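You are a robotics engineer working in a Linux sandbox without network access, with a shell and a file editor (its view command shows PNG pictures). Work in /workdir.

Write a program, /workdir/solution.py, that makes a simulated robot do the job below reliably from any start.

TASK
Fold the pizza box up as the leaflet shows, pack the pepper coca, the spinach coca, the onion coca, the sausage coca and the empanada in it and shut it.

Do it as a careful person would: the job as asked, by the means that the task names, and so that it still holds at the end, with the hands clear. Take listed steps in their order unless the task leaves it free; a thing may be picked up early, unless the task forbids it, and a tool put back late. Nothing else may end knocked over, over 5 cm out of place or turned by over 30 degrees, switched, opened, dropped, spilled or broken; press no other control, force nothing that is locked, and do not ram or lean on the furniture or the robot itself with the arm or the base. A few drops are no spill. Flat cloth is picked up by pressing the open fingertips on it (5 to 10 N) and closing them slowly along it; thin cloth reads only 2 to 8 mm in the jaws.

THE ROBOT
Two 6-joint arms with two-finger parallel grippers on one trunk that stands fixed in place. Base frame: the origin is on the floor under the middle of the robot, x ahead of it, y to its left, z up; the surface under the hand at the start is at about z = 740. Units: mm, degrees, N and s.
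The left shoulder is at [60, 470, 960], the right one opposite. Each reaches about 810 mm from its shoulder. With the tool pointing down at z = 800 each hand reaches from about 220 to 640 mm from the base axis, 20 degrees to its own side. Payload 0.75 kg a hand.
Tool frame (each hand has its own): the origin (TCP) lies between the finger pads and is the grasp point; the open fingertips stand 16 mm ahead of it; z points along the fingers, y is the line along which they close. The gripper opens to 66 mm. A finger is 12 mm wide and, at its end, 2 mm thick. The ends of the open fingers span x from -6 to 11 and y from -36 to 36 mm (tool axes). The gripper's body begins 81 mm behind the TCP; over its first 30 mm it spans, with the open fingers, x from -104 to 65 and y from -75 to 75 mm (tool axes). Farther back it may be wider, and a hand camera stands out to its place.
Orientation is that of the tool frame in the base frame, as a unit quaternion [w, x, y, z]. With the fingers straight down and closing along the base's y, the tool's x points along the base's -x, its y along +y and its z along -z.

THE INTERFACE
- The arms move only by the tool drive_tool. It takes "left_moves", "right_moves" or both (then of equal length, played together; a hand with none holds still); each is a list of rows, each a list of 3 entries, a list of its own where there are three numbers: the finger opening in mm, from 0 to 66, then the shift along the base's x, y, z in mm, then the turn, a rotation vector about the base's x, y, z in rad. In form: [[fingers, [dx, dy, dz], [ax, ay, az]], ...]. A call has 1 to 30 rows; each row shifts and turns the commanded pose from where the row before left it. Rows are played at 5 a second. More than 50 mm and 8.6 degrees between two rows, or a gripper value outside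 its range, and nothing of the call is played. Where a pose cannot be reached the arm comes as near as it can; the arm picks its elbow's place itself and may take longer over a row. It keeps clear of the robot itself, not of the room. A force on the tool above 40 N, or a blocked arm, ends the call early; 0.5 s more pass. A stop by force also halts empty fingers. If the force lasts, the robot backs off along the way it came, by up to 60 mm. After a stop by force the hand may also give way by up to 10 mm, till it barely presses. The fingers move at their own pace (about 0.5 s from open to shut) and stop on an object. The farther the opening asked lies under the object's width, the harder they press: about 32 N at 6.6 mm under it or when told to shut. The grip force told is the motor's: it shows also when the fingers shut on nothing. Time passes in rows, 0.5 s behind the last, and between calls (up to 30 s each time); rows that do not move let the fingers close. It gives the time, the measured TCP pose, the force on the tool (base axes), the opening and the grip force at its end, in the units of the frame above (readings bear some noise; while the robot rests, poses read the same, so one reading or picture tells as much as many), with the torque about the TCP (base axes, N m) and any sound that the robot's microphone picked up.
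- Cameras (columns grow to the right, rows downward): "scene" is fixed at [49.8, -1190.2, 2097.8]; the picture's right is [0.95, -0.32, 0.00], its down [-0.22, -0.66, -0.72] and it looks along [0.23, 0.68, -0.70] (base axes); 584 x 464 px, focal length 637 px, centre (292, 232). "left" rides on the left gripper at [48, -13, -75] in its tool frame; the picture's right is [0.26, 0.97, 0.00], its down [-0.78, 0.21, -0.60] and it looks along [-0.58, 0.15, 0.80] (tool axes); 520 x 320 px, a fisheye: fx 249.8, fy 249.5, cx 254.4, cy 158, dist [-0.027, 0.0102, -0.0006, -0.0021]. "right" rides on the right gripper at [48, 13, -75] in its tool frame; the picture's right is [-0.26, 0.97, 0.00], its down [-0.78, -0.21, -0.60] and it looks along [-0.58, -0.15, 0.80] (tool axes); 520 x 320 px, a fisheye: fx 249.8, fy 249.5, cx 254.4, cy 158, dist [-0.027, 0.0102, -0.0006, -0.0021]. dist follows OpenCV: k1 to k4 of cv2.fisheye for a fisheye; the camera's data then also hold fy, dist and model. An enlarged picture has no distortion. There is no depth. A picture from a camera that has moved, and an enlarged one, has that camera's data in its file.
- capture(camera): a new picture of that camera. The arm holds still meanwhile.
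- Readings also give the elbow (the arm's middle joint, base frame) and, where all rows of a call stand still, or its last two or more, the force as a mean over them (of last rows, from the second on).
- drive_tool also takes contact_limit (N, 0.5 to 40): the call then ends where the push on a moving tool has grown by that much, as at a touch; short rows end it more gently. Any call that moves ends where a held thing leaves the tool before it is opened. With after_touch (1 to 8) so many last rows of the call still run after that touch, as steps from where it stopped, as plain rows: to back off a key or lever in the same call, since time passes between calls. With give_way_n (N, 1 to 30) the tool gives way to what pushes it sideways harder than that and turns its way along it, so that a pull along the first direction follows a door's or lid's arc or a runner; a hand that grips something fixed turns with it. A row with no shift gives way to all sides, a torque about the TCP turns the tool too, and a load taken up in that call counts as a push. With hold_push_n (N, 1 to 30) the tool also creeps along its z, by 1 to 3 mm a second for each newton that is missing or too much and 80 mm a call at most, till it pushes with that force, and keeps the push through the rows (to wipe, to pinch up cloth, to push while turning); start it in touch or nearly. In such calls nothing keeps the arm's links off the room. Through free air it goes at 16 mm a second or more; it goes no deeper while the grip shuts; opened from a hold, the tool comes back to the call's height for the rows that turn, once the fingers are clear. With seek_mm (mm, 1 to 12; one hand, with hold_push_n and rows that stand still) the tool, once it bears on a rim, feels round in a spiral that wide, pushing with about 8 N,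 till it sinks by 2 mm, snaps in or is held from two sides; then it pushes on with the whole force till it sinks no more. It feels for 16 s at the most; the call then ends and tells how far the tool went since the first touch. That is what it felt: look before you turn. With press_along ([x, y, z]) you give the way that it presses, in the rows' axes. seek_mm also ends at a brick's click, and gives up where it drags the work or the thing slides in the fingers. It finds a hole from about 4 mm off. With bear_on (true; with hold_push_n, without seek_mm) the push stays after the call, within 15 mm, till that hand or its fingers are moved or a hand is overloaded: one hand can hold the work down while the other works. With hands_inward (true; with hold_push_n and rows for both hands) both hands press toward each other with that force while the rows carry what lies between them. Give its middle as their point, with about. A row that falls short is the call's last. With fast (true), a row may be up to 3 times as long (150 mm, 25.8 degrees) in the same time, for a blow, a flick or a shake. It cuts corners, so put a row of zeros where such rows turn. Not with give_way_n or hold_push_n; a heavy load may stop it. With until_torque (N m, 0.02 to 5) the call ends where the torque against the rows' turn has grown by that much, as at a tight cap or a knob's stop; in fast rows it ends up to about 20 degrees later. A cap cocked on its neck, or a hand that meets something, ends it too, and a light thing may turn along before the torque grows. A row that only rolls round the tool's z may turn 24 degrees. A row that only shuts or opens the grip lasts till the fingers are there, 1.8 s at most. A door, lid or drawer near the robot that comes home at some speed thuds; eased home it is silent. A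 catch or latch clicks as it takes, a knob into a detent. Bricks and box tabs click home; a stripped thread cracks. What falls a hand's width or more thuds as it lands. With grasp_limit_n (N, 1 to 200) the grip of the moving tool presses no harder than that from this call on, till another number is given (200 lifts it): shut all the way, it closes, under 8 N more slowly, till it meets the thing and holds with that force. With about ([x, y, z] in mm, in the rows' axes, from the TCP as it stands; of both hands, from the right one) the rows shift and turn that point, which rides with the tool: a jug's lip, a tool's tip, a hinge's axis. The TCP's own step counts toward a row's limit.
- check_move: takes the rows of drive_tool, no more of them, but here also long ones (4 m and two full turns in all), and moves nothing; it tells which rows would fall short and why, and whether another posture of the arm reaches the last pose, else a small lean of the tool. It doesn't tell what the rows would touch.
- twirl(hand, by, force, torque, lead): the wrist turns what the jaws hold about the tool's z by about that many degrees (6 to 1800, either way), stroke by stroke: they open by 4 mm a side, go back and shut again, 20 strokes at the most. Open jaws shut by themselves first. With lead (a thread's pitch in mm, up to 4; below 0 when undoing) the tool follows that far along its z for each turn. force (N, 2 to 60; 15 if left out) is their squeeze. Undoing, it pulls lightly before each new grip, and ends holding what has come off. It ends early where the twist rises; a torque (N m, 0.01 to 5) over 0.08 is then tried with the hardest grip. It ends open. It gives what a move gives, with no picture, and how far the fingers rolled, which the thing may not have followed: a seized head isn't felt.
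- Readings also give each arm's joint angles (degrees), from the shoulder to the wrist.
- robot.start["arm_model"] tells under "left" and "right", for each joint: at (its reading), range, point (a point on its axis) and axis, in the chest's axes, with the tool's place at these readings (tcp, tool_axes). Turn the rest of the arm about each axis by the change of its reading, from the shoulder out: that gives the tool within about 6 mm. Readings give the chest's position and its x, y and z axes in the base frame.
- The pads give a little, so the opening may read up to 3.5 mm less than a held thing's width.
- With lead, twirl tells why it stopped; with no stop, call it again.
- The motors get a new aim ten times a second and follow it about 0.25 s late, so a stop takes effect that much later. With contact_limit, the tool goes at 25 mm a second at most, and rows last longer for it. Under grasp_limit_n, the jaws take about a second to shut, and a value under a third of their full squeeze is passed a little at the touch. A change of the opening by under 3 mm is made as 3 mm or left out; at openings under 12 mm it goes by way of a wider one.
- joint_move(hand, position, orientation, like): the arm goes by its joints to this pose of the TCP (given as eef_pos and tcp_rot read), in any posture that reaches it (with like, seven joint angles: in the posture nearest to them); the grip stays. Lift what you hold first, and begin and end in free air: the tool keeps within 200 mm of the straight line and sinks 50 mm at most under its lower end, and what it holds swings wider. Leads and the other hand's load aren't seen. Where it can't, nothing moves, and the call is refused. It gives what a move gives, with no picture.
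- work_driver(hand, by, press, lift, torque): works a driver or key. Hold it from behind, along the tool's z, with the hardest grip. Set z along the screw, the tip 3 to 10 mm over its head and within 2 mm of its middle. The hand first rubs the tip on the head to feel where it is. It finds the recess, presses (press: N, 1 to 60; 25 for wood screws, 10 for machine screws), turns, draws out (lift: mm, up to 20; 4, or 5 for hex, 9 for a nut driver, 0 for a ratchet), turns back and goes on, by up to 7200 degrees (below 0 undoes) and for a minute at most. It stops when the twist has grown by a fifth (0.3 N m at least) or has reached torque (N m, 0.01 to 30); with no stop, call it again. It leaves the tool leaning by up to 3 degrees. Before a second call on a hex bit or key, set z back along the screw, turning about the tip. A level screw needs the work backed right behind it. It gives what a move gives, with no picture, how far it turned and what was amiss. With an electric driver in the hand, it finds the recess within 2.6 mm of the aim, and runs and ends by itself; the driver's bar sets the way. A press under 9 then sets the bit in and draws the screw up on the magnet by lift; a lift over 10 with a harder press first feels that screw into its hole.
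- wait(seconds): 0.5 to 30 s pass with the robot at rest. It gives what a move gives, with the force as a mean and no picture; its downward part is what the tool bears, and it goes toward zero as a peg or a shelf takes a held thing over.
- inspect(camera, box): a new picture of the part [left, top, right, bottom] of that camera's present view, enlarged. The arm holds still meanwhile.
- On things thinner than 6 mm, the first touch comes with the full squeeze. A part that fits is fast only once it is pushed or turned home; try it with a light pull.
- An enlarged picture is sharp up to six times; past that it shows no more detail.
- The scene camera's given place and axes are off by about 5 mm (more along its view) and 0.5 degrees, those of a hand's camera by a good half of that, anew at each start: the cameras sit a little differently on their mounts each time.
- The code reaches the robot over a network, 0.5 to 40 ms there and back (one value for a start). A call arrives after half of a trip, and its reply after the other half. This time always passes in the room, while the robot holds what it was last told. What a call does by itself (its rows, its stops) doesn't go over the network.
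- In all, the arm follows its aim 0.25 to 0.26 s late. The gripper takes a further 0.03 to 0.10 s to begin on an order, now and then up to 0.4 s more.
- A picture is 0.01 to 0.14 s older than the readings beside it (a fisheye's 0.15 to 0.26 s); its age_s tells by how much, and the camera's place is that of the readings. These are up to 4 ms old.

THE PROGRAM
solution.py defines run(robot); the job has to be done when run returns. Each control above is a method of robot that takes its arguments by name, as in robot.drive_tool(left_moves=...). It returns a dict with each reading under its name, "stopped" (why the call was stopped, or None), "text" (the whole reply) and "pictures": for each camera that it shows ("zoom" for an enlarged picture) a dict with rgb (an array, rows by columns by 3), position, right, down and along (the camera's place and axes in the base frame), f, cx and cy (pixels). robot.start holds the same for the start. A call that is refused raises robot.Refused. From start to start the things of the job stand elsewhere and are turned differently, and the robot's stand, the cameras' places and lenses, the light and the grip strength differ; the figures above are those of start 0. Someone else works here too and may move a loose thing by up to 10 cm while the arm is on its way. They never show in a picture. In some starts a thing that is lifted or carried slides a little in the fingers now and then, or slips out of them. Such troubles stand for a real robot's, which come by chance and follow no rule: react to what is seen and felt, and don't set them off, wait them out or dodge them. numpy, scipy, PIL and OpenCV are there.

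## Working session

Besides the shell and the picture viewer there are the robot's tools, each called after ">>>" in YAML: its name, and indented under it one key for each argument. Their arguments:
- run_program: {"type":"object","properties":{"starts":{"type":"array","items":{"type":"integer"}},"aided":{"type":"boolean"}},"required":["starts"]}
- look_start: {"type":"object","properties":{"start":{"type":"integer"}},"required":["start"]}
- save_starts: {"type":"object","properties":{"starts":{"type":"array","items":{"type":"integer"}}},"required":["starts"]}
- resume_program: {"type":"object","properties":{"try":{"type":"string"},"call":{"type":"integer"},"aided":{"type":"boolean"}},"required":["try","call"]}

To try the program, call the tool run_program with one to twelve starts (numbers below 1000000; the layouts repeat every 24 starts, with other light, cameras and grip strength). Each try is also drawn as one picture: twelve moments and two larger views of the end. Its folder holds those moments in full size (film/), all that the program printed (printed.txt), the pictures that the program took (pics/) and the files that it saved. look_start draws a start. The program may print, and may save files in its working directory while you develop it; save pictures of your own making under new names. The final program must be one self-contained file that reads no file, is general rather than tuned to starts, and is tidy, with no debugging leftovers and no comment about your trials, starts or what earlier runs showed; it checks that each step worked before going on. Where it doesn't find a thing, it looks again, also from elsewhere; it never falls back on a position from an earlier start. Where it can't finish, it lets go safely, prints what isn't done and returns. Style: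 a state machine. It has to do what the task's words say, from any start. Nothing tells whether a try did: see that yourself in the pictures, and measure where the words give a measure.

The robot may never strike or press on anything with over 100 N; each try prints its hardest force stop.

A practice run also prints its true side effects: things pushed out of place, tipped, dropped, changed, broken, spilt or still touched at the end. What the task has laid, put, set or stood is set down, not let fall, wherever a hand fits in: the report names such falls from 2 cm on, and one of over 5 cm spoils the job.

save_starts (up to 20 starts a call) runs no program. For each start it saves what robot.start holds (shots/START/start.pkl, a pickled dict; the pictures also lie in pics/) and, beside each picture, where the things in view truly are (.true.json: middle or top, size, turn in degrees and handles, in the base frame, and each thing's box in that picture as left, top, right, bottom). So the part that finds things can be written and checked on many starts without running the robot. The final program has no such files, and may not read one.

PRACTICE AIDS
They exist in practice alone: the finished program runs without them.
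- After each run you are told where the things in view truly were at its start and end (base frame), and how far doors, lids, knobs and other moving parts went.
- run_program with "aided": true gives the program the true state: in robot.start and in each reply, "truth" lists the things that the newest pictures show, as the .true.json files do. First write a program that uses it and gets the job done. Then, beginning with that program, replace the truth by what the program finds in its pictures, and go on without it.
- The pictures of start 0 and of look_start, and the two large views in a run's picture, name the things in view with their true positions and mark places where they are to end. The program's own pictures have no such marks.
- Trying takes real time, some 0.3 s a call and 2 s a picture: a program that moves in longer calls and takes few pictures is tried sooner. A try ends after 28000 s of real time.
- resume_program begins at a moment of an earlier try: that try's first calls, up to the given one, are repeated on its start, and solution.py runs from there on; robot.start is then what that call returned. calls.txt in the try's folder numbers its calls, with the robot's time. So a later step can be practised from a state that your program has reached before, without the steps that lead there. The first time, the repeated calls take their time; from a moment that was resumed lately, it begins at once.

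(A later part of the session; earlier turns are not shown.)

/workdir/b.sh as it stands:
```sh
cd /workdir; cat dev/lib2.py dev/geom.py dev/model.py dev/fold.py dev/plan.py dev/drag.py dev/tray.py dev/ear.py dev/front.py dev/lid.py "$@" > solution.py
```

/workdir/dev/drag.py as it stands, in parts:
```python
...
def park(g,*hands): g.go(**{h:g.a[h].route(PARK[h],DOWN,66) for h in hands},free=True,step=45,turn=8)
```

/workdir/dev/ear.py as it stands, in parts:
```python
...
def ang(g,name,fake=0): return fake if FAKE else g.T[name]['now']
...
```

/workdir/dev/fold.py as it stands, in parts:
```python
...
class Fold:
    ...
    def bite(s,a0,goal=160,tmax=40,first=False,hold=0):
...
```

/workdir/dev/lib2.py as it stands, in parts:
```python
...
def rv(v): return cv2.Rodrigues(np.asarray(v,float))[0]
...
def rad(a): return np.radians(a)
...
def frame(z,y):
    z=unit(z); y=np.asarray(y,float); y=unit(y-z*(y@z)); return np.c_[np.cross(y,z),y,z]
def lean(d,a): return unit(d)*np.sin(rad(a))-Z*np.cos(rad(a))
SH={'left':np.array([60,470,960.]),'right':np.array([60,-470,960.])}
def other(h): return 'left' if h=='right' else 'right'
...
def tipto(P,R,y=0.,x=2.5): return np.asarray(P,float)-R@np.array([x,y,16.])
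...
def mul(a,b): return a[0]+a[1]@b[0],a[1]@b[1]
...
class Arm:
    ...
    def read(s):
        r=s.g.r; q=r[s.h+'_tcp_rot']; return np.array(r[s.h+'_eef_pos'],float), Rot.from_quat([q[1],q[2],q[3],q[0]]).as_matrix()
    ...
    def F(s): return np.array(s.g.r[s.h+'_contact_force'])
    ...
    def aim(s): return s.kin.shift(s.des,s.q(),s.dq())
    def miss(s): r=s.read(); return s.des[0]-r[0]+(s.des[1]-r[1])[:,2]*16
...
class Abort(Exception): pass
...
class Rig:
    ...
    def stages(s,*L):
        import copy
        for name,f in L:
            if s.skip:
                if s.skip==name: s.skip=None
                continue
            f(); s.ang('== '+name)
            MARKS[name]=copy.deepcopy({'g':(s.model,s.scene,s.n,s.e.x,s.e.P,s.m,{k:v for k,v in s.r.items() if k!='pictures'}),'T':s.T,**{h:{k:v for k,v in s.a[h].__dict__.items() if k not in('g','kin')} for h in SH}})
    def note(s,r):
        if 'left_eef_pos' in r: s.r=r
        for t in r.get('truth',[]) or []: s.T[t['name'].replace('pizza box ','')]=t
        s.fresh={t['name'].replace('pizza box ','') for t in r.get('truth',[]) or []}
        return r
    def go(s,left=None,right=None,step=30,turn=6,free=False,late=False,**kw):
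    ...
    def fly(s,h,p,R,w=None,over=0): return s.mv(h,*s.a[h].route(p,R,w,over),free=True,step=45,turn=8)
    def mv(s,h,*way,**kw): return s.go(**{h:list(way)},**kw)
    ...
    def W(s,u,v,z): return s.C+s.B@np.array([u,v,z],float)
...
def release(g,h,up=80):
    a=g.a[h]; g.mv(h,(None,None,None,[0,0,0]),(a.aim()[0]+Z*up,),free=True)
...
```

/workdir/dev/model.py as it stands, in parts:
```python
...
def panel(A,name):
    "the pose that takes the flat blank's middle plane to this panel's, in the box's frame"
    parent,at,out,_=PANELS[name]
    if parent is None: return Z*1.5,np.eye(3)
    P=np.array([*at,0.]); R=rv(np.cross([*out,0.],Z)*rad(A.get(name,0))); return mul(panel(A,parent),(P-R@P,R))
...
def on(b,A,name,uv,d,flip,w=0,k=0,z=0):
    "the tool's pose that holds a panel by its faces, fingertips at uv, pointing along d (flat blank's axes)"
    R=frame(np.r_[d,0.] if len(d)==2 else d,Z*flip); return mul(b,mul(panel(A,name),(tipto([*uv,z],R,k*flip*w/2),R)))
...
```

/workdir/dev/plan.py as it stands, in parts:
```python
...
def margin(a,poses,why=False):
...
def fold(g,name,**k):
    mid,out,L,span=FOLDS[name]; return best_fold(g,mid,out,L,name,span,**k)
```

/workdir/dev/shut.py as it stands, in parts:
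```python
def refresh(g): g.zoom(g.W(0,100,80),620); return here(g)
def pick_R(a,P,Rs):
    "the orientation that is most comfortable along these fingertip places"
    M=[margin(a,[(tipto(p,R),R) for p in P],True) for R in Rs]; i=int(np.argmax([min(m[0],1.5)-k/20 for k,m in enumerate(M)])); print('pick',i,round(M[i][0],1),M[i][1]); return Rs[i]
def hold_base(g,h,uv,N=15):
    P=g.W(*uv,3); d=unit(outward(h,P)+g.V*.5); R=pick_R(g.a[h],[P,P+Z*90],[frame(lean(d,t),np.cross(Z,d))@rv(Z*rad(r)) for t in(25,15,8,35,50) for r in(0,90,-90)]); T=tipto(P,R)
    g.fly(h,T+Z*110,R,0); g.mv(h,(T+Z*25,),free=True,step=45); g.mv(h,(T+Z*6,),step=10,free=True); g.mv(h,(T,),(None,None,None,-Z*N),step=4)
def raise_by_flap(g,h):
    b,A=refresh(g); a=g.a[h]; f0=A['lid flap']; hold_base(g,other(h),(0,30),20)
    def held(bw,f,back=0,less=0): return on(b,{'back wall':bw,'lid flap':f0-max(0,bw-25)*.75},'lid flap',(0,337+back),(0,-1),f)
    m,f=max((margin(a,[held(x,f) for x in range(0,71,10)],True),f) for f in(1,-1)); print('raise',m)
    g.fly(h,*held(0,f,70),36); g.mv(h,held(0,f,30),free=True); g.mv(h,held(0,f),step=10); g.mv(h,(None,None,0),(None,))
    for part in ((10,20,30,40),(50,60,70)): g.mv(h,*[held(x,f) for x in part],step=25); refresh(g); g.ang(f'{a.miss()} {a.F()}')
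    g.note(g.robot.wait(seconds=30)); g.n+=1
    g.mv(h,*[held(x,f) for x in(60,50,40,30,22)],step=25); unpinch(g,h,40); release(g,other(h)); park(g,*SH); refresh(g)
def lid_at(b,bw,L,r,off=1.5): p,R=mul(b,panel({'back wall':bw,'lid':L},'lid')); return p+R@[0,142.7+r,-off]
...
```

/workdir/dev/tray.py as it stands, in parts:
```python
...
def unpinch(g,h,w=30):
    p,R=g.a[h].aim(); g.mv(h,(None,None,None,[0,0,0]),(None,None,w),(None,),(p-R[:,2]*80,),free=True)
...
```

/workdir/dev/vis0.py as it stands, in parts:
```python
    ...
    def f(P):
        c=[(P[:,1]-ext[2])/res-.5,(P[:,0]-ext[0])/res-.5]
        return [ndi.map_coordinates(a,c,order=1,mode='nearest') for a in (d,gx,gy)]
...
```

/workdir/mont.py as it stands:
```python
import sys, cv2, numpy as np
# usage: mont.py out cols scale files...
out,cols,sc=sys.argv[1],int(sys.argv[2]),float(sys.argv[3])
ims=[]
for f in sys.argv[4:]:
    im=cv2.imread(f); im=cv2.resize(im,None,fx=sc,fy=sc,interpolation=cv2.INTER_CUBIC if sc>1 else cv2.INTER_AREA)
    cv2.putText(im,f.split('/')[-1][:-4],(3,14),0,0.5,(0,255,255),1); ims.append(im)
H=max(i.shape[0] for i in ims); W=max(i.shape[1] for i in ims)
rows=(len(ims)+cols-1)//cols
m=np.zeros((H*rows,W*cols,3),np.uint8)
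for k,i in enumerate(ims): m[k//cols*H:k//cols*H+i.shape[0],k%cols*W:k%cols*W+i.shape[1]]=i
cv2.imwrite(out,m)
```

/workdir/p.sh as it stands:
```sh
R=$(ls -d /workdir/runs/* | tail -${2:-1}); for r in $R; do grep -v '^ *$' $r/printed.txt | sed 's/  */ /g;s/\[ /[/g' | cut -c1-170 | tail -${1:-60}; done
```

```bash
cd /workdir; sh p.sh 30; ls runs/073_start21/pics runs/073_start21/film
```

```text
pick 0 1.8 sing
pick 2 1.9 table
656 [-0.8 -1.5 6.3] [-4.4 -6. 0.7] box 372 72 741 -179 BW=78 L=25 RLW=96 LLW=98 RS=92 LS=90
658 [-1. 1.9 7.8] [-4.4 -6.7 1.6] box 372 72 741 -179 BW=90 L=33 RLW=96 LLW=98 RS=92 LS=90
660 [-2.1 2.2 7.3] [-4.5 -6.3 2.2] box 372 72 741 -179 BW=90 L=39 RLW=96 LLW=98 RS=92 LS=90
495.93239128887717 27.354512014770137
74.15037200349491 -97.92964600739802
666 [-3.7 5. 4.5] [-11.1 -18.8 9.4] box 373 73 741 -179 BW=91 L=41 RLW=96 LLW=98 RS=92 LS=90
496.7358159385657 28.069716755696533
75.99194430724299 -99.38682007505588
670 == t box 373 73 741 -179 BW=91 L=41 RLW=96 LLW=98 RS=92 LS=90
runs/073_start21/film:
00_1217s.png
01_1217s.png
02_1217s.png
03_1217s.png
04_1217s.png
05_1217s.png
06_1237s.png
07_1237s.png
08_1237s.png
09_1237s.png
10_1237s.png
11_1237s.png

runs/073_start21/pics:
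724_zoom.json
724_zoom.png
725_zoom.json
725_zoom.png
732_zoom.json
732_zoom.png
734_zoom.json
734_zoom.png
736_zoom.json
736_zoom.png
737_left.json
737_left.png
738_zoom.json
738_zoom.png
739_left.json
739_left.png
740_zoom.json
740_zoom.png
742_zoom.json
742_zoom.png
743_left.json
743_left.png
744_zoom.json
744_zoom.png
745_left.json
745_left.png
746_zoom.json
746_zoom.png
```

View /workdir/runs/073_start21/film.png

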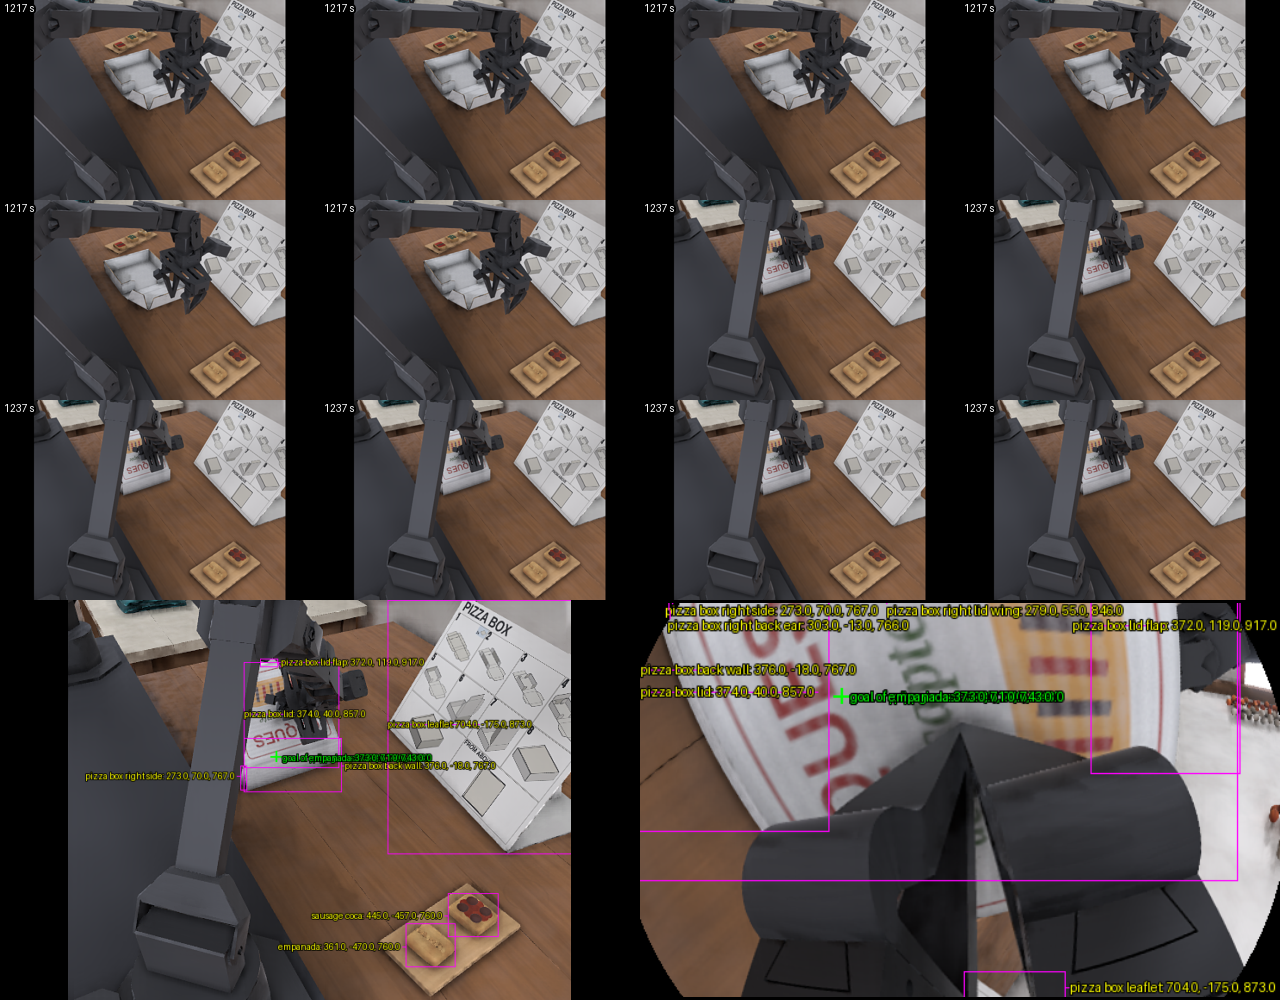

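```bash
cd /workdir; P=runs/073_start21/pics; python3 mont.py view/m.png 3 0.8 $P/737_left.png $P/738_zoom.png $P/740_zoom.png $P/743_left.png $P/744_zoom.png $P/742_zoom.png; sh p.sh 14 4 | head -50
```

```text
664 == swing box 366 182 742 -178 BW=66 L=18 RLW=96 LBE=88 LLW=98
tuck 1.5 20 -1
672 H on box 365 184 741 -178 BW=57 L=32 RLW=96 LBE=87 LLW=98
675 backstop box 358 209 743 -177 1 BW=55 L=26 RBE=98 LBE=87 LLW=98
677 [5. 5.6 -9.7] [1. -1.5 3.5] box 358 209 743 -177 1 BW=55 L=26 RBE=98 LBE=87 LS=90
679 [9.1 14.9 -11.6] [-3.6 2.1 1.8] box 358 209 743 -177 1 BW=55 L=26 RBE=98 LBE=87 RS=92
681 [9.6 15.7 -11.9] [0.3 -0.9 2.4] box 358 209 743 -176 1 BW=55 L=26 RBE=98 LBE=87 RS=92
683 [8.2 15.4 -12.5] [1.5 0.4 2.3] box 358 210 743 -176 1 BW=55 L=26 RBE=98 LBE=87 RS=92
686 off box 358 210 743 -176 1 BW=55 L=26 RBE=98 RLW=96 LBE=87 LLW=98
688 pressed box 359 210 743 -176 1 BW=55 L=26 RBE=98 LBE=87 RS=91
692 free box 357 210 741 -177 RBE=98 RS=91 LS=90
694 later box 357 210 741 -177 RBE=98 RS=91 LS=90
696 later box 357 210 741 -177 RBE=98 RS=91 LS=90
696 == tuck box 357 210 741 -177 RBE=98 RS=91 LS=90
pick 0 2.2 table
!! 652 left row 5 (left hand): the force on the tool passed its limit a
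pick 0 1.8 sing
pick 2 1.9 table
656 [-0.8 -1.5 6.3] [-4.4 -6. 0.7] box 372 72 741 -179 BW=78 L=25 RLW=96 LLW=98 RS=92 LS=90
658 [-1. 1.9 7.8] [-4.4 -6.7 1.6] box 372 72 741 -179 BW=90 L=33 RLW=96 LLW=98 RS=92 LS=90
660 [-2.1 2.2 7.3] [-4.5 -6.3 2.2] box 372 72 741 -179 BW=90 L=39 RLW=96 LLW=98 RS=92 LS=90
495.93239128887717 27.354512014770137
74.15037200349491 -97.92964600739802
666 [-3.7 5. 4.5] [-11.1 -18.8 9.4] box 373 73 741 -179 BW=91 L=41 RLW=96 LLW=98 RS=92 LS=90
496.7358159385657 28.069716755696533
75.99194430724299 -99.38682007505588
670 == t box 373 73 741 -179 BW=91 L=41 RLW=96 LLW=98 RS=92 LS=90
```

View /workdir/view/m.png

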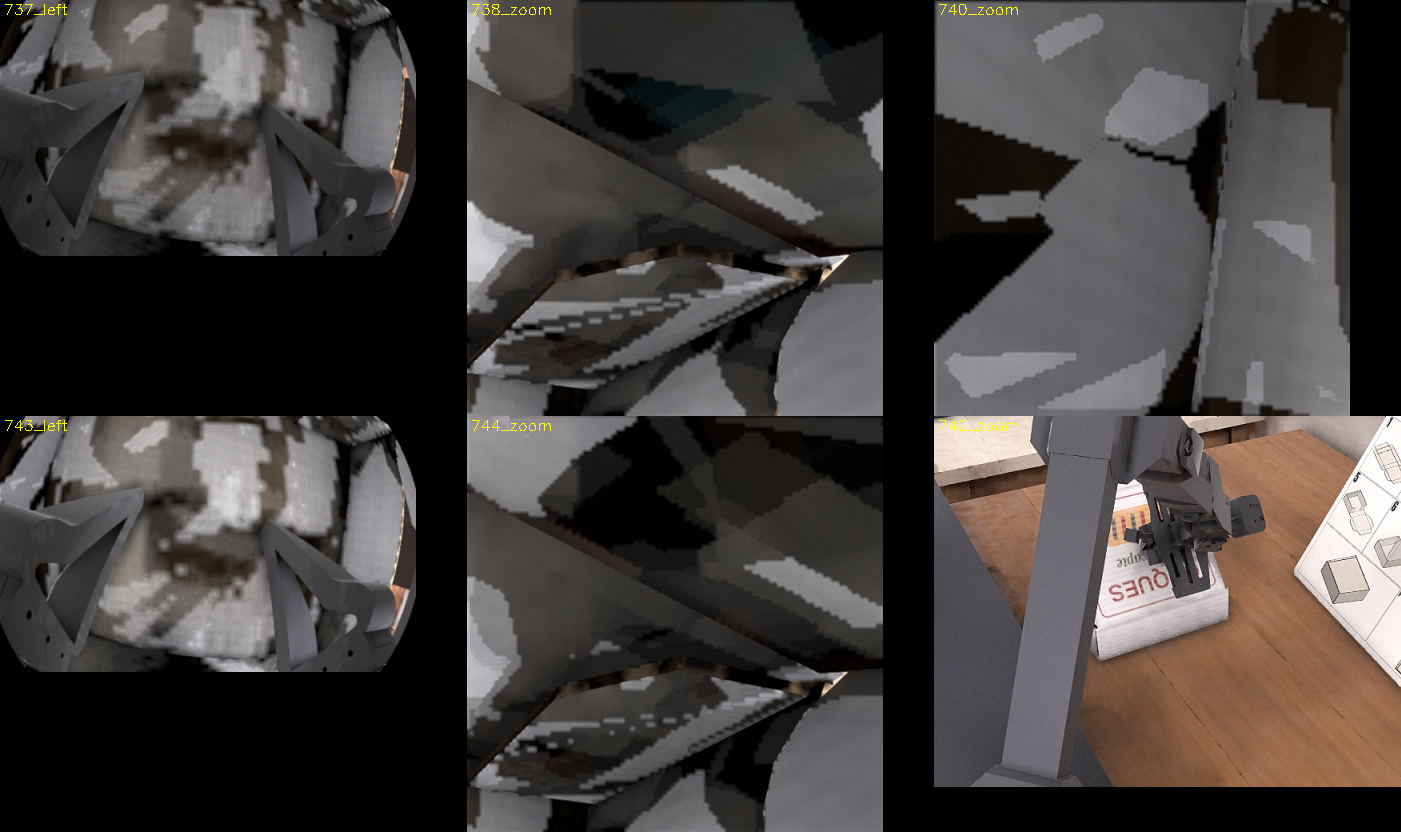

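```bash
cd /workdir
cat dev/fold.py dev/drag.py; cat dev/e31.py dev/e30.py dev/e29.py
```

```text
FAKE=False; QUIET=True
def bite_path(L,d,a0,tmax,goal):
    "(tilt, opening, squeeze, flap angle) with one fingertip anchored d inside the crease"
    A=np.array([-d,1.5]); e=lambda a:np.array([np.cos(rad(a)),np.sin(rad(a))])
    edge=lambda a:L*e(a)+1.5*e(a-90)-A
    hc=max(edge(a0)[1],-2.4); out=[]; a=a0; t=0
    while a0<36 and t<tmax:
        a+=2; D=edge(a); t=np.degrees(np.arctan2(D[1],D[0])-np.arcsin(hc/np.linalg.norm(D)))
        out.append((t,D@e(t)-.09*max(hc,0),4,a))
    if a0>=36 or a-t>40:
        while a<min(goal,tmax+84):
            a+=2; D=edge(a); t=t if a0<36 else min(tmax,tmax*(a-a0)/max(104-a0,20)); out.append((t,min(66,D@e(t)-.09*(D@e(t+90))),1.5,a))
        if d>.74*L:
            r=(A+out[-1][1]*e(t))@e(a)
            while a<goal:
                a+=2; D=r*e(a)+1.5*e(a-90)-A; t=np.degrees(np.arctan2(D[1],D[0]))
                if edge(a)@e(t)-.09*(edge(a)@e(t+90))*-1<1: break
                out.append((t,np.linalg.norm(D),1.5,a))
    return out
def thin(path,dt=4,dw=3.2):
    out=[path[0]]
    for p in path[1:-1]:
        if abs(p[0]-out[-1][0])>=dt or abs(p[1]-out[-1][1])>=dw: out.append(p)
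    return out+[path[-1]]
def bear(g,h,want,most=33,side=0):
    "press down until the arm reads about this force"
    a=g.a[h]; N=-a.force[2]
    for k in range(3):
        F=a.F(); e=np.sqrt(max(want**2-F[:2]@F[:2],100))-F[2]; N1=np.clip(N+.8*e,8,most)
        if abs(N1-N)<2 or FAKE: break
        N=N1; g.mv(h,(None,None,None,-Z*N+side))
    return N
class Fold:
    def __init__(s,g,h,hinge,out,L,name,lean0=0):
        s.g=g; s.h=h; s.a=g.a[h]; s.hinge=hinge; s.out=np.array(out,float); s.L=L; s.name=name; s.lean0=lean0; s.skew=6 if lean0 else 0; s.frame()
    def frame(s):
        g=s.g; s.o=g.B@s.out; s.ax=np.cross(s.o,Z); s.H=g.W(*s.hinge,0); d=outward(s.h,s.H)
        z=lean(s.ax*np.sign(s.ax@d),s.lean0); s.R0=frame(z,s.o)
        if s.R0[:,0]@-d<0: s.R0=frame(z,-s.o)
        s.so=np.sign(s.R0[:,1]@s.o); k=-1 if s.R0[2,0]>0 else 1; s.xc=2.5+5*k*min(1,s.lean0/3)
        s.R0=rv(-Z*rad(s.skew)*np.sign(np.cross(Z,s.R0[:,0]*k)@s.o))@s.R0
    def R(s,t): return rv(s.ax*rad(t))@s.R0
    def at(s,I,t,w,sq=0,F=None): return tipto(I,s.R(t),-s.so*w/2,s.xc),s.R(t),max(w-sq,0),F
    def angle(s): T=s.g.T; return T[s.name]['now']+(T['wall top']['now'] if s.name=='inner wall' else 0)
    def W(s): return s.g.r[s.h+'_width']
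    def tips(s): p,R=s.a.pose(); return [p+R@[s.xc,k*s.so*s.W()/2,16] for k in(-1,1)]
    def say(s,tag):
        if not FAKE: s.txt+=f" |{tag} {s.angle():.0f} {s.W():.0f} {s.g.r[s.h+'_grip_force']:.0f} {np.linalg.norm(s.a.F()):.0f}"
    def land(s,d,t0,hov,first):
        g,h=s.g,s.h; s.frame(); s.txt=f'd{d:.0f}'
        if first: g.fly(h,*s.at(s.H-s.o*d+Z*70,t0,66)[:3]); g.e.loosen(4,2); g.look(h)
        g.truebox(); s.frame(); I=s.H-s.o*d+Z*3
        g.mv(h,s.at(I+Z*hov,t0,66),free=True); g.mv(h,s.at(I+Z*hov,t0,66),s.at(I+Z*6,t0,66),free=True,step=12)
        g.mv(h,s.at(I,t0,66),(None,None,None,-Z*12),step=3,grasp_limit_n=200); return I
    def load(s,want,most):
        F=s.a.F(); e=np.sqrt(max(want**2-F[:2]@F[:2],100))-F[2]; s.N=np.clip(s.N+np.clip(.8*e,-8,8),8,most); return -Z*s.N-s.o*2
    def leave(s,I,t,w,a):
        g,h=s.g,s.h; n=max(int((66-w)/6),3); g.mv(h,(None,None,None,-Z*6)); s.a.frozen=None
        d=np.r_[HOME[:2],740]+rv(Z*rad(HOME[2]))@g.B.T@(I-g.C)-I; d*=min(1,14/max(np.linalg.norm(d),1e-6)); I=I+d
        g.mv(h,s.at(I,t,w)[:2]+(None,-Z*6+d/5),*[s.at(I,t+(10-t)*(k/n)**2,w+(66-w)*min(1,k/(n-1))) for k in range(1,n+1)],(None,None,None,[0,0,0]),s.at(I+Z*15,5,66),turn=8,step=15,late=True)
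        g.mv(h,s.at(I+Z*(s.L*np.sin(rad(min(90,.63*a)))+10),0,66),free=True)
        if FAKE: return .63*a-10.5
        print(g.n,s.txt,f'r{s.angle():.0f}',*map(int,g.T['pizza box']['centre'][:2]),int(g.T['pizza box']['yaw'])); return s.angle()
    def pry(s,first=False,tmax=38):
        g,h,a=s.g,s.h,s.a; t=-3.3; I=s.land(62.5-s.L,t,14,first); a.freeze(s.at(I,t,62.5),s.at(I,16,62.5)); s.N=20; F=-Z*20-s.o*2
        g.mv(h,s.at(I,t,66,0,F),s.at(I,t,62.5,6,F),(None,),(None,),late=True); g.mv(h,(None,None,None,s.load(31,34)))
        for al in (3,9,14,18,22,26,31,37,44,52):
            I=np.r_[s.tips()[0][:2],743]; w=s.W(); d=max(w+2-s.L,0); t1=np.degrees(np.arctan2(s.L*np.sin(rad(al))-3,s.L*np.cos(rad(al))+d))+.5
            if t1>tmax+3 or w<s.L-9: break
            t=min(t1,tmax); g.mv(h,s.at(I,t,w,min(11,6+al/3),s.load(31 if al<19 else 27,34)),turn=4); s.say('')
            if al>3 and g.r[h+'_grip_force']<3 and not FAKE: break
        return s.leave(I,t,s.W(),al)
    def bite(s,a0,goal=160,tmax=40,first=False,hold=0):
        g,h=s.g,s.h; d=min(66-s.L*np.cos(rad(a0))-1.5*np.sin(rad(a0))-3.5,s.L+2); t0=-1.5; s.N=16
        I=s.land(d,t0,max(12,s.L*np.sin(rad(a0))+10),first); path=thin(bite_path(s.L,d,a0,tmax,goal))
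        g.mv(h,(None,None,None,-Z*16),s.at(I,t0,path[0][1],7 if a0<36 else 1.5,-Z*16-s.o*2),(None,),late=True)
        for k in range(0,len(path),4):
            F=s.load(28,22); part=path[k:k+4]
            g.mv(h,*[s.at(I,t,w,1.5+a/40 if sq<2 else 5 if a-t>36 else 11,F) for t,w,sq,a in part],turn=8,late=part[0][2]<2)
        g.mv(h,(None,),(None,)); s.say(f'{path[-1][3]:.0f}')
        if hold: g.note(g.robot.wait(seconds=hold)); g.n+=1; s.say('held')
        return s.leave(I,*path[-1][:2],path[-1][3])
    def run(s,goal=160,enough=80,most=9,a=0):
        for k in range(most):
            try: a=s.pry(k==0) if a<8 else s.bite(a,goal,first=k==0)
            except Abort: print(s.txt); s.g.mv(s.h,(None,None,66),(None,),(s.a.aim()[0]+Z*70,s.R(0)),free=True); a=s.angle()
            if a>enough: break
        release(s.g,s.h,50); return a
def best_press(g,h,spots,boxes,w=0):
    best=[]
    for uv in spots:
        for a in (0,12,24,36):
            P=[np.array([b[0],b[1],743.])+rv(Z*rad(b[2]))@[*uv,0] for b in boxes]; R=natural(h,np.mean(P,0),a)
            m=margin(g.a[h],[(tipto(p,R),R) for p in P]); best.append((min(m,1.5)-a/40-len(best)/100,len(best),uv,R))
    return max(best)[2:]
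def drag(g,goal,N=9):
    b0=g.e.x[24:].copy(); goal=np.array(goal,float); goal[2]=b0[2]+(goal[2]-b0[2]+180)%360-180
    if np.linalg.norm((goal-b0)*[1,1,3])<8: return
    front='left' if g.V[1]<0 else 'right'; S={}
    for h,spots in ((front,[(0,-70),(60,-70),(-60,-70),(0,-120),(60,-120),(-60,-120)]),(other(front),[(0,230),(60,230),(-60,230),(0,290),(60,290),(-60,290)])):
        S[h]=best_press(g,h,spots,(b0,goal))
    def at(h,k,z=0):
        b=b0+(goal-b0)*k; return tipto(np.array([b[0],b[1],743.+z])+rv(Z*rad(b[2]))@[*S[h][0],0],S[h][1])
    both=lambda f,**kw:g.go(**{h:f(h) for h in SH},**kw)
    both(lambda h:[(at(h,0,90),S[h][1],0),(at(h,0,25),)],free=True,step=45,turn=8); both(lambda h:[(at(h,0,6),)],step=10,free=True)
    both(lambda h:[(at(h,0,-1),),(None,None,None,-Z*N)],step=4)
    far=max(np.linalg.norm(at(h,1)-at(h,0)) for h in SH); n=int(far/8)+2
    push=lambda h:unit(at(h,1)-at(h,0))*N*.5*min(1,np.linalg.norm(at(h,1)-at(h,0))/10)-Z*N
    both(lambda h:[(at(h,k/n,-1),None,None,push(h)) for k in range(1,n+1)]+[(None,)]); g.ang('dragged')
    for _ in range(3):
        if max(np.linalg.norm(g.a[h].miss()[:2]) for h in SH)<3: break
        both(lambda h:[(None,None,None,g.a[h].needed(2,.9,12)),(None,)]); g.ang(f'fix {g.L.miss()} {g.R.miss()}')
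    both(lambda h:[(None,None,None,-Z*N),(None,None,None,[0,0,0]),(at(h,1,10),),(at(h,1,120),)],free=True,step=40); g.ang('up')
    if FAKE: g.T['pizza box'].update(centre=[*goal[:2],741],yaw=goal[2])
def park(g,*hands): g.go(**{h:g.a[h].route(PARK[h],DOWN,66) for h in hands},free=True,step=45,turn=8)
HOME=np.array([382,70,180.])
def tfold(g,name,goal,enough):
    g.truebox(); f,m=fold(g,name,say=True); a=f.run(goal,enough); park(g,f.h)
def main(g,robot):
    g.mute=(' ear','side','wall')
    g.stages(('moved',0),('moved2',lambda:(carry2(g,'left',HOME),park(g,'left'))),
      ('wing1',lambda:tfold(g,'left lid wing',168,84)),('wing2',lambda:tfold(g,'right lid wing',168,84)),('flap',lambda:tfold(g,'lid flap',110,45)),('pic',lambda:g.zoom(g.W(0,100,50),450)))
    print(' '*700)
RESUME=('063_start21','moved')
def main(g,robot):
    g.mute=(' ear','side')
    g.stages(('front',0),('top',lambda:top_press(g,'left')),('moved',lambda:carry2(g,'left',(365,70,180))),('lid',lambda:raise_lid(g,'right')),
      ('wing1',lambda:wing(g,'right',1)),('wing2',lambda:wing(g,'right',-1)),('flap',lambda:flap(g,'right')),('park',lambda:(unpinch(g,'left'),park(g,*SH),g.zoom(g.W(0,100,50),450))))
    print(' '*700)
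RESUME=('062_start21','front')
def main(g,robot):
    g.mute=('back ear',)
    g.stages(('fix',0),('front',lambda:front(g,'left')))
    print(' '*700)
RESUME=('060_start21','fix')
```

```bash
cd /workdir; cat > dev/e34.py <<'E'
HOME=np.array([372,74,181.])
def rebite(g,name,goal):
    b,A=refresh(g); f,m=fold(g,name,say=True); f.bite(A[name],goal,first=True,hold=10); release(g,f.h,50); park(g,f.h); refresh(g)
def hold_top(g,H,N=8):
    P0=g.W(0,-89,54); R=pick_R(g.a[H],[P0],[frame(lean(g.V,t),g.U*f) for t in(35,40,45) for f in(1,-1)]); T=tipto(P0,R)
    g.fly(H,T+Z*70,R,0); g.mv(H,(T+Z*8,),free=True); g.mv(H,(T,),(None,None,None,-Z*N),step=4)
def close(g,h):
    b,A=refresh(g); a=g.a[h]; H=other(h); hold_top(g,H); b0=A['back wall']
    P=[lid_at(b,b0,0,160,30)]+[lid_at(b,x,0,r) for x,r in zip(np.linspace(b0,90,6),(160,160,150,130,100,80))]+[lid_at(b,90,L,80+L/5) for L in(10,20,30,40,50,60,70,80,86,92)]
    R=pick_R(a,P,[frame(lean(-g.V,t),g.U)@rv(Z*rad(r)) for t in(55,60,65) for r in(0,180)])
    g.fly(h,tipto(P[0]+g.V*50,R),R,0); g.mv(h,(tipto(P[0],R),),free=True)
    for i,j in ((1,7),(7,10),(10,12),(12,14),(14,15),(15,16),(16,17)):
        g.mv(h,*[(tipto(P[k],R),None,None,-g.V*1.5-Z*(k>10)*2) for k in range(i,j)],step=15); refresh(g); g.ang(f'{a.miss()} {a.F()}')
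    g.mv(h,(None,None,None,-Z*8),(None,)); refresh(g); g.ang('8N')
def free(g):
    release(g,'left',60); refresh(g); g.ang('H off')
    a=g.R; g.mv('right',(None,None,None,[0,0,0]),(a.aim()[0]+Z*12,),free=True,step=4); refresh(g); g.ang('12 up'); g.mv('right',(a.aim()[0]+Z*30,),free=True,step=8); refresh(g); g.ang('42 up'); release(g,'right'); park(g,*SH); refresh(g)
def main(g,robot):
    g.mute=('front',' top','inner',' ear'); g.stages(('park',0),('flap2',lambda:rebite(g,'lid flap',170)),('raised',lambda:raise_by_flap(g,'right')),('shut',lambda:close(g,'right')),('free',lambda:free(g)))
    print(' '*700)
RESUME=('070_start21','park')
E
sh b.sh dev/shut.py dev/e34.py
```

```text
(no output)
```

>>> resume_program:
  try: "070_start21"
  call: 629
  aided: true

```text
start 21: the program ran to its end; ended at 1256 s after 43 calls; force stops 1, the hardest at 40 N; side effects: none; picture: runs/074_start21/film.png
truly, at the start (base frame, mm): pizza box middle [376.0, 18.0, 741.0], turned 171.0 degrees; pepper coca middle [400.0, 286.0, 760.0], turned -65.0 degrees; pizza box inside top [376.0, 17.0, 743.0], turned 171.0 degrees; spinach coca middle [473.0, 328.0, 760.0], turned -66.0 degrees; onion coca middle [547.0, 371.0, 760.0], turned -56.0 degrees; sausage coca middle [445.0, -457.0, 760.0], turned 99.0 degrees; empanada middle [361.0, -470.0, 760.0], turned 102.0 degrees; pizza box back wall middle [359.0, -98.0, 741.0], turned to -0.0 degrees (shut 90.0, open 0.0); pizza box lid middle [342.0, -208.0, 741.0], turned to 0.0 degrees (shut 90.0, open 0.0); pizza box right back ear middle [233.0, -78.0, 741.0], turned to 0.0 degrees (shut 90.0, open 0.0); pizza box right lid wing middle [226.0, -194.0, 741.0], turned to 0.0 degrees (shut 90.0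, open 0.0); pizza box right front ear middle [268.0, 153.0, 741.0], turned to -0.0 degrees (shut 90.0, open 0.0); pizza box left back ear middle [485.0, -116.0, 741.0], turned to 0.0 degrees (shut 90.0, open 0.0); pizza box left lid wing middle [458.0, -229.0, 741.0], turned to 0.0 degrees (shut 90.0, open 0.0); pizza box front wall middle [394.0, 134.0, 741.0], turned to -0.0 degrees (shut 90.0, open 0.0); pizza box wall top middle [398.0, 163.0, 741.0], turned to -0.0 degrees (shut 90.0, open 0.0)
truly, at the end (base frame, mm): pizza box middle [373.0, 90.0, 741.0], turned -178.0 degrees; pepper coca middle [393.0, 313.0, 760.0], turned -80.0 degrees; pizza box inside top [373.0, 88.0, 743.0], turned -178.0 degrees; spinach coca middle [473.0, 357.0, 760.0], turned -76.0 degrees; sausage coca middle [445.0, -457.0, 760.0], turned 99.0 degrees; empanada middle [361.0, -470.0, 760.0], turned 102.0 degrees; pizza box wall top middle [370.0, 178.0, 793.0], turned to 83.1 degrees (shut 90.0, open 0.0); pizza box inner wall middle [370.0, 175.0, 768.0], turned to 96.1 degrees (shut 90.0, open 0.0); pizza box front wall middle [370.0, 182.0, 767.0], turned to 89.5 degrees (shut 90.0, open 0.0); pizza box right side middle [272.0, 87.0, 767.0], turned to 91.5 degrees (shut 90.0, open 0.0); pizza box right back ear middle [303.0, 4.0, 766.0], turned to 98.2 degrees (shut 90.0, open 0.0); pizza box left side middle [475.0, 93.0, 767.0], turned to 89.7 degrees (shut 90.0, open 0.0); pizza box left back ear middle [449.0, 2.0, 767.0], turned to 85.4 degrees (shut 90.0, open 0.0); pizza box back wall middle [377.0, -27.0, 744.0], turned to 5.5 degrees (shut 90.0, open 0.0); pizza box lid flap middle [383.0, -216.0, 819.0], turned to 77.8 degrees (shut 90.0, open 0.0); pizza box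 lid middle [380.0, -135.0, 772.0], turned to 11.8 degrees (shut 90.0, open 0.0)
truly, parts that move: pizza box back wall turns from 90 (shut) to 0 (open) degrees: -0 at the start, -0.1 to 31.7 on the way, 5.5 at the end; pizza box lid turns from 90 (shut) to 0 (open) degrees: 0 at the start, -0.1 to 36.8 on the way, 11.8 at the end; pizza box right back ear turns from 90 (shut) to 0 (open) degrees: 0 at the start, 0 to 98.5 on the way, 98.2 at the end; pizza box right lid wing turns from 90 (shut) to 0 (open) degrees: 0 at the start, 0 to 96.3 on the way, 96.3 at the end; pizza box right front ear turns from 90 (shut) to 0 (open) degrees: -0 at the start, -0 to -0 on the way, -0 at the end; pizza box left back ear turns from 90 (shut) to 0 (open) degrees: 0 at the start, 0 to 85.5 on the way, 85.4 at the end; pizza box left lid wing turns from 90 (shut) to 0 (open) degrees: 0 at the start, 0 to 98.6 on the way, 98.6 at the end; pizza box front wall turns from 90 (shut) to 0 (open) degrees: -0 at the start, -0 to 89.5 on the way, 89.5 at the end
0 742 -179  RLW=96 LF=96
pick 3 2.6 sing
raise (np.float64(-234.9741184784807), 'reach')
661 [-2.8  1.8  4. ] [ -7.  -10.    0.7] box 372 89 741 -179  BW=28 L=15 LF=84 RS=92 LS=90
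!! short 662 right nd (1 is at the shoulder); short by 19.0 mm and 1.0 degrees)
663 [0. 0. 0.] [-13.7 -16.7  -0.4] box 372 89 741 -179  BW=31 L=34 LF=66 RS=92 LS=90
!! short 665 right nd (1 is at the shoulder); short by 16.0 mm and 2.0 degrees)
!! short 666 right nd (1 is at the shoulder); short by 21.0 mm and 2.0 degrees)
resync left [ 1.2 -5.8 19.6] [-6.  -1.3 -0.6]
!! short 668 right end (1 is at the shoulder); short by 3.0 mm and 1.0 degrees)
resync left [-74.2 297.3 128.2] [ 4.4 10.9 63.5]
669 == raised box 373 90 741 -178  BW=6 RS=92 LS=90
pick 0 2.5 sing
!! short 671 left  would meet the other arm; short by 25.0 mm and 0.0 degrees)
!! 672 left row 3 (left hand): the force on the tool passed its limit a
```

```bash
cd /workdir; sh p.sh 40
```

```text
lid flap right [0. 315.6] 6 2.0 sing
647 d43 |171 159 19 23 24 |held 160 20 22 23 r96 371 90 -179
650 == flap2 box 371 90 742 -179 RLW=96 LF=96
pick 3 2.6 sing
raise (np.float64(-234.9741184784807), 'reach')
661 [-2.8 1.8 4. ] [-7. -10. 0.7] box 372 89 741 -179 BW=28 L=15 LF=84 RS=92 LS=90
!! short 662 right nd (1 is at the shoulder); short by 19.0 mm and 1.0 degrees)
663 [0. 0. 0.] [-13.7 -16.7 -0.4] box 372 89 741 -179 BW=31 L=34 LF=66 RS=92 LS=90
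!! short 665 right nd (1 is at the shoulder); short by 16.0 mm and 2.0 degrees)
!! short 666 right nd (1 is at the shoulder); short by 21.0 mm and 2.0 degrees)
resync left [1.2 -5.8 19.6] [-6. -1.3 -0.6]
!! short 668 right end (1 is at the shoulder); short by 3.0 mm and 1.0 degrees)
resync left [-74.2 297.3 128.2] [4.4 10.9 63.5]
669 == raised box 373 90 741 -178 BW=6 RS=92 LS=90
pick 0 2.5 sing
!! short 671 left would meet the other arm; short by 25.0 mm and 0.0 degrees)
!! 672 left row 3 (left hand): the force on the tool passed its limit a
```

```bash
cd /workdir
python3 - <<'E'
s=open('dev/e34.py').read()
s=s[:s.index('def main')]+'''def raise_by_wing(g,h,su=-1):
    b,A=refresh(g); a=g.a[h]; n=('right' if su>0 else 'left')+' lid wing'; hold_base(g,other(h),(0,10),20)
    def held(bw,f,back=0):
        p,R=on(b,{'back wall':bw,n:A[n]},n,(su*(122+back),250),(-su,0),f); R1=rv(g.U*rad(-bw*.9))@R; return tipto(p+R@[2.5,0,16],R1),R1
    m,f=max((margin(a,[held(x,f) for x in range(0,51,10)],True),f) for f in(1,-1)); print('raise',m)
    if m[0]<0: raise Abort()
    g.fly(h,*held(0,f,70),36); g.mv(h,held(0,f,30),free=True); g.mv(h,held(0,f),step=10); g.mv(h,(None,None,0),(None,))
    for part in ((10,20,30),(40,50)): g.mv(h,*[held(x,f) for x in part],step=25); refresh(g); g.ang(f'{a.miss()} {a.F()}')
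    g.note(g.robot.wait(seconds=30)); g.n+=1
    g.mv(h,*[held(x,f) for x in(40,30,20)],step=25); unpinch(g,h,40); release(g,other(h)); park(g,*SH); refresh(g)
def main(g,robot):
    g.mute=('front',' top','inner',' ear'); g.stages(('flap2',0),('raised',lambda:raise_by_wing(g,'right')),('shut',lambda:close(g,'right')),('free',lambda:free(g)))
    print(' '*700)
RESUME=('074_start21','flap2')
'''
open('dev/e35.py','w').write(s)
E
sh b.sh dev/shut.py dev/e35.py
```

```text
(no output)
```

>>> resume_program:
  try: "074_start21"
  call: 650
  aided: true

```text
start 21: the program ran to its end; ended at 1291 s after 50 calls; force stops 0; side effects: none; picture: runs/075_start21/film.png
truly, at the start (base frame, mm): pizza box middle [376.0, 18.0, 741.0], turned 171.0 degrees; pepper coca middle [400.0, 286.0, 760.0], turned -65.0 degrees; pizza box inside top [376.0, 17.0, 743.0], turned 171.0 degrees; spinach coca middle [473.0, 328.0, 760.0], turned -66.0 degrees; onion coca middle [547.0, 371.0, 760.0], turned -56.0 degrees; sausage coca middle [445.0, -457.0, 760.0], turned 99.0 degrees; empanada middle [361.0, -470.0, 760.0], turned 102.0 degrees; pizza box back wall middle [359.0, -98.0, 741.0], turned to -0.0 degrees (shut 90.0, open 0.0); pizza box lid middle [342.0, -208.0, 741.0], turned to 0.0 degrees (shut 90.0, open 0.0); pizza box right back ear middle [233.0, -78.0, 741.0], turned to 0.0 degrees (shut 90.0, open 0.0); pizza box right lid wing middle [226.0, -194.0, 741.0], turned to 0.0 degrees (shut 90.0, open 0.0); pizza box right front ear middle [268.0, 153.0, 741.0], turned to -0.0 degrees (shut 90.0, open 0.0); pizza box left back ear middle [485.0, -116.0, 741.0], turned to 0.0 degrees (shut 90.0, open 0.0); pizza box left lid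 wing middle [458.0, -229.0, 741.0], turned to 0.0 degrees (shut 90.0, open 0.0); pizza box front wall middle [394.0, 134.0, 741.0], turned to -0.0 degrees (shut 90.0, open 0.0); pizza box wall top middle [398.0, 163.0, 741.0], turned to -0.0 degrees (shut 90.0, open 0.0)
truly, at the end (base frame, mm): pizza box middle [373.0, 94.0, 741.0], turned -179.0 degrees; pepper coca middle [393.0, 313.0, 760.0], turned -80.0 degrees; pizza box inside top [373.0, 92.0, 743.0], turned -179.0 degrees; spinach coca middle [473.0, 357.0, 760.0], turned -76.0 degrees; onion coca middle [553.0, 388.0, 760.0], turned -67.0 degrees; sausage coca middle [445.0, -457.0, 760.0], turned 99.0 degrees; empanada middle [361.0, -470.0, 760.0], turned 102.0 degrees; pizza box wall top middle [371.0, 182.0, 793.0], turned to 83.4 degrees (shut 90.0, open 0.0); serving board middle [403.0, -463.0, 745.0], turned 99.0 degrees; serving board middle [474.0, 363.0, 745.0], turned -71.0 degrees; pizza box front wall middle [370.0, 186.0, 767.0], turned to 89.5 degrees (shut 90.0, open 0.0); pizza box inner wall middle [371.0, 178.0, 768.0], turned to 95.7 degrees (shut 90.0, open 0.0); pizza box right side middle [272.0, 91.0, 767.0], turned to 91.4 degrees (shut 90.0, open 0.0); pizza box lid flap middle [376.0, -24.0, 944.0], turned to 95.9 degrees (shut 90.0, open 0.0); pizza box lid middle [376.0, -42.0, 859.0], turned to 50.4 degrees (shut 90.0, open 0.0); pizza box right lid wing middle [281.0, -25.0, 863.0], turned to 96.3 degrees (shut 90.0, open 0.0)
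truly, parts that move: pizza box back wall turns from 90 (shut) to 0 (open) degrees: -0 at the start, -0.1 to 90.5 on the way, 78.4 at the end; pizza box lid turns from 90 (shut) to 0 (open) degrees: 0 at the start, -1.6 to 91.8 on the way, 50.4 at the end; pizza box right back ear turns from 90 (shut) to 0 (open) degrees: 0 at the start, 0 to 98.5 on the way, 98.2 at the end; pizza box right lid wing turns from 90 (shut) to 0 (open) degrees: 0 at the start, 0 to 96.3 on the way, 96.3 at the end; pizza box right front ear turns from 90 (shut) to 0 (open) degrees: -0 at the start, -0 to -0 on the way, -0 at the end; pizza box left back ear turns from 90 (shut) to 0 (open) degrees: 0 at the start, 0 to 85.5 on the way, 85.5 at the end; pizza box left lid wing turns from 90 (shut) to 0 (open) degrees: 0 at the start, 0 to 99 on the way, 98.9 at the end; pizza box front wall turns from 90 (shut) to 0 (open) degrees: -0 at the start, -0 to 90 on the way, 89.5 at the end
LF=96 LS=90
695 12 up box 373 90 741 -179  BW=90 L=92 RLW=96 LLW=99 LF=96 RS=91
697 42 up box 373 90 741 -179  BW=87 L=80 RLW=96 LLW=99 LF=96 LS=90
700 == free box 373 94 741 -179  L=50 LF=96 RS=91
```

```bash
cd /workdir; sh p.sh 40
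```

```text
pick 3 2.3 sing
raise (np.float64(4.088389704670747), 'elbow')
661 [0.4 1.7 7.3] [-5.5 -6.2 -4.4] box 372 89 741 -179 BW=26 L=3 LLW=99 RS=92 LS=90
663 [-1.9 2.9 8.1] [-9.5 -9.9 -2.3] box 372 89 741 -179 BW=44 L=4 LLW=94 RS=92 LS=90
669 == raised box 372 89 741 -179 RLW=96 LF=96
pick 0 2.6 sing
pick 0 1.2 roll5
677 [-1.1 0.3 3.7] [-5.1 -4.9 1.4] box 373 89 744 -179 2 BW=85 L=9 RLW=96 LLW=99 LF=96
679 [-5.1 3.9 5.8] [-3.9 -6.6 2.3] box 373 89 745 -179 3 BW=90 L=29 RLW=96 LLW=99 LF=96
681 [-4.8 5.5 10.1] [-4.3 -7.1 2. ] box 373 89 745 -179 2 BW=90 L=56 RLW=96 LLW=99 LF=96
683 [-2.3 3.5 10.3] [-3.8 -5.9 3.6] box 373 90 742 -179 BW=90 L=78 RLW=96 LLW=99 LF=96
685 [2.3 1.1 10.2] [-3.7 -4.9 3.8] box 373 90 741 -179 BW=90 L=88 RLW=96 LLW=99 LF=96
687 [-0.1 -0.1 5.9] [-4.9 -3.6 5.8] box 373 90 741 -179 BW=90 L=92 RLW=96 LLW=99 LF=96
689 [-0. -4.4 -3.9] [-2.3 -2.5 11.5] box 373 90 741 -179 BW=90 L=92 RLW=96 LLW=99 LF=96
691 8N box 373 90 741 -179 BW=90 L=92 RLW=96 LLW=99 LF=96
691 == shut box 373 90 741 -179 BW=90 L=92 RLW=96 LLW=99 LF=96
693 H off box 373 90 741 -179 BW=90 L=92 RLW=96 LLW=99 LF=96 LS=90
695 12 up box 373 90 741 -179 BW=90 L=92 RLW=96 LLW=99 LF=96 RS=91
697 42 up box 373 90 741 -179 BW=87 L=80 RLW=96 LLW=99 LF=96 LS=90
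700 == free box 373 94 741 -179 L=50 LF=96 RS=91
```

```bash
cd /workdir
cat > dev/e36.py <<'E'
def hold_top(g,H,N=8):
    P0=g.W(0,-89,54); R=pick_R(g.a[H],[P0],[frame(lean(g.V,t),g.U*f) for t in(45,50) for f in(1,-1) if frame(lean(g.V,t),g.U*f)[2,0]<0]); T=tipto(P0,R,x=7.7)
    g.fly(H,T+Z*70,R,45); g.mv(H,(T+Z*8,),free=True); g.mv(H,(T,),(None,None,None,-Z*N),step=4)
def close(g,h):
    b,A=refresh(g); a=g.a[h]; H=other(h); hold_top(g,H); b0=A['back wall']
    P=[lid_at(b,b0,0,160,30)]+[lid_at(b,x,0,r) for x,r in zip(np.linspace(b0,90,6),(160,160,150,130,100,80))]+[lid_at(b,90,L,80+L/5) for L in(10,20,30,40,50,58)]
    R=pick_R(a,P,[frame(lean(-g.V,t),g.U*f) for t in(55,60,65) for f in(1,-1) if frame(lean(-g.V,t),g.U*f)[2,0]<0])
    g.fly(h,tipto(P[0]+g.V*50,R),R,45); g.mv(h,(tipto(P[0],R),),free=True)
    for i,j in ((1,7),(7,10),(10,13)):
        g.mv(h,*[(tipto(P[k],R),None,None,-g.V*1.5-Z*(k>10)) for k in range(i,j)],step=15); refresh(g); g.ang(f'{a.miss()} {a.F()}')
def flap_at(b,L,f,d,off=1.5): p,R=mul(b,panel({'back wall':89,'lid':L,'lid flap':f},'lid flap')); return p+R@[0,315.6+d,-off]
def take(g,H):
    b,A=refresh(g); a=g.a[H]; L,f0=A['lid'],A['lid flap']; R=[r for r in(frame(lean(g.V,35),g.U*f) for f in(1,-1)) if r[2,0]<0][0]; g.m['R']=R; g.m['f0']=f0
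    at=lambda L,f,off=1.5:tipto(flap_at(b,L,f,25,off),R,x=-2.6); p=a.aim()[0]; print(margin(a,[(at(L,f0,30),R),(at(80,100),R)],True))
    g.mv(H,(None,None,None,[0,0,0]),(p+Z*15-g.V*10,),(p+Z*25-g.V*55,),(at(L,f0,30)-g.V*45,R),(at(L,f0,20),),free=True); refresh(g); g.ang('off')
    g.mv(H,(at(L,f0),),(at(max(L+4,66),f0+5),None,None,-Z),step=5); refresh(g); g.ang(f'on {a.miss()}')
    h=other(H); P=g.a[h]; p,R2=P.aim(); B=tipto(g.W(0,93,42),R2,x=-2.6); g.mv(h,(p+Z*30+g.V*10,None,None,[0,0,0]),(B+g.V*40+Z*70,),(B+g.V*25,),free=True); b,A=refresh(g); g.ang('P off')
    B=tipto(g.W(0,94,42),R2,x=-2.6); g.mv(h,(B+g.V*6,),free=True); g.mv(h,(B,),step=3); refresh(g); g.ang(f'backstop {P.miss()}')
def tuck2(g,H):
    b,A=refresh(g); a=g.a[H]; h=other(H); P=g.a[h]; R=g.m['R']; f0=g.m['f0']; at=lambda L,f:tipto(flap_at(b,L,f,25),R,x=-2.6)
    for L,f in ((68,78),(70,92),(71,106),(76,106),(80,103)):
        N=(f-f0)*.135; g.go(**{H:[(at(L,f),None,None,g.V*N-Z),(None,)],h:[(None,None,None,-g.V*N)]},step=5); refresh(g); g.ang(f'{L} {f} {a.miss()} {P.miss()}')
    p=a.aim()[0]; g.go(**{H:[(None,None,None,[0,0,0]),(p-g.V*15+Z*5,),(p-g.V*25+Z*60,)],h:[(None,None,None,[0,0,0])]},step=10); refresh(g); g.ang('let go')
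    T=tipto(g.W(0,-66,54),R,x=7.7); g.mv(H,(T+Z*55,),free=True); g.mv(H,(T,None,None,-Z*3),(None,None,None,-Z*10),step=6); refresh(g); g.ang('pressed'); g.note(g.robot.wait(seconds=30)); g.n+=1
    release(g,H); g.mv(h,(P.aim()[0]+g.V*40+Z*30,),free=True); park(g,*SH); refresh(g); g.ang('free')
    for k in range(2): g.note(g.robot.wait(seconds=30)); g.n+=1; refresh(g); g.ang('later')
def main(g,robot):
    g.mute=('front',' top','inner',' ear','wing','side'); g.stages(('raised',0),('down',lambda:close(g,'right')),('take',lambda:take(g,'left')),('tuck',lambda:tuck2(g,'left')))
    print(' '*700)
RESUME=('070_start21','raised')
E
sh b.sh dev/shut.py dev/e36.py
```

```text
(no output)
```

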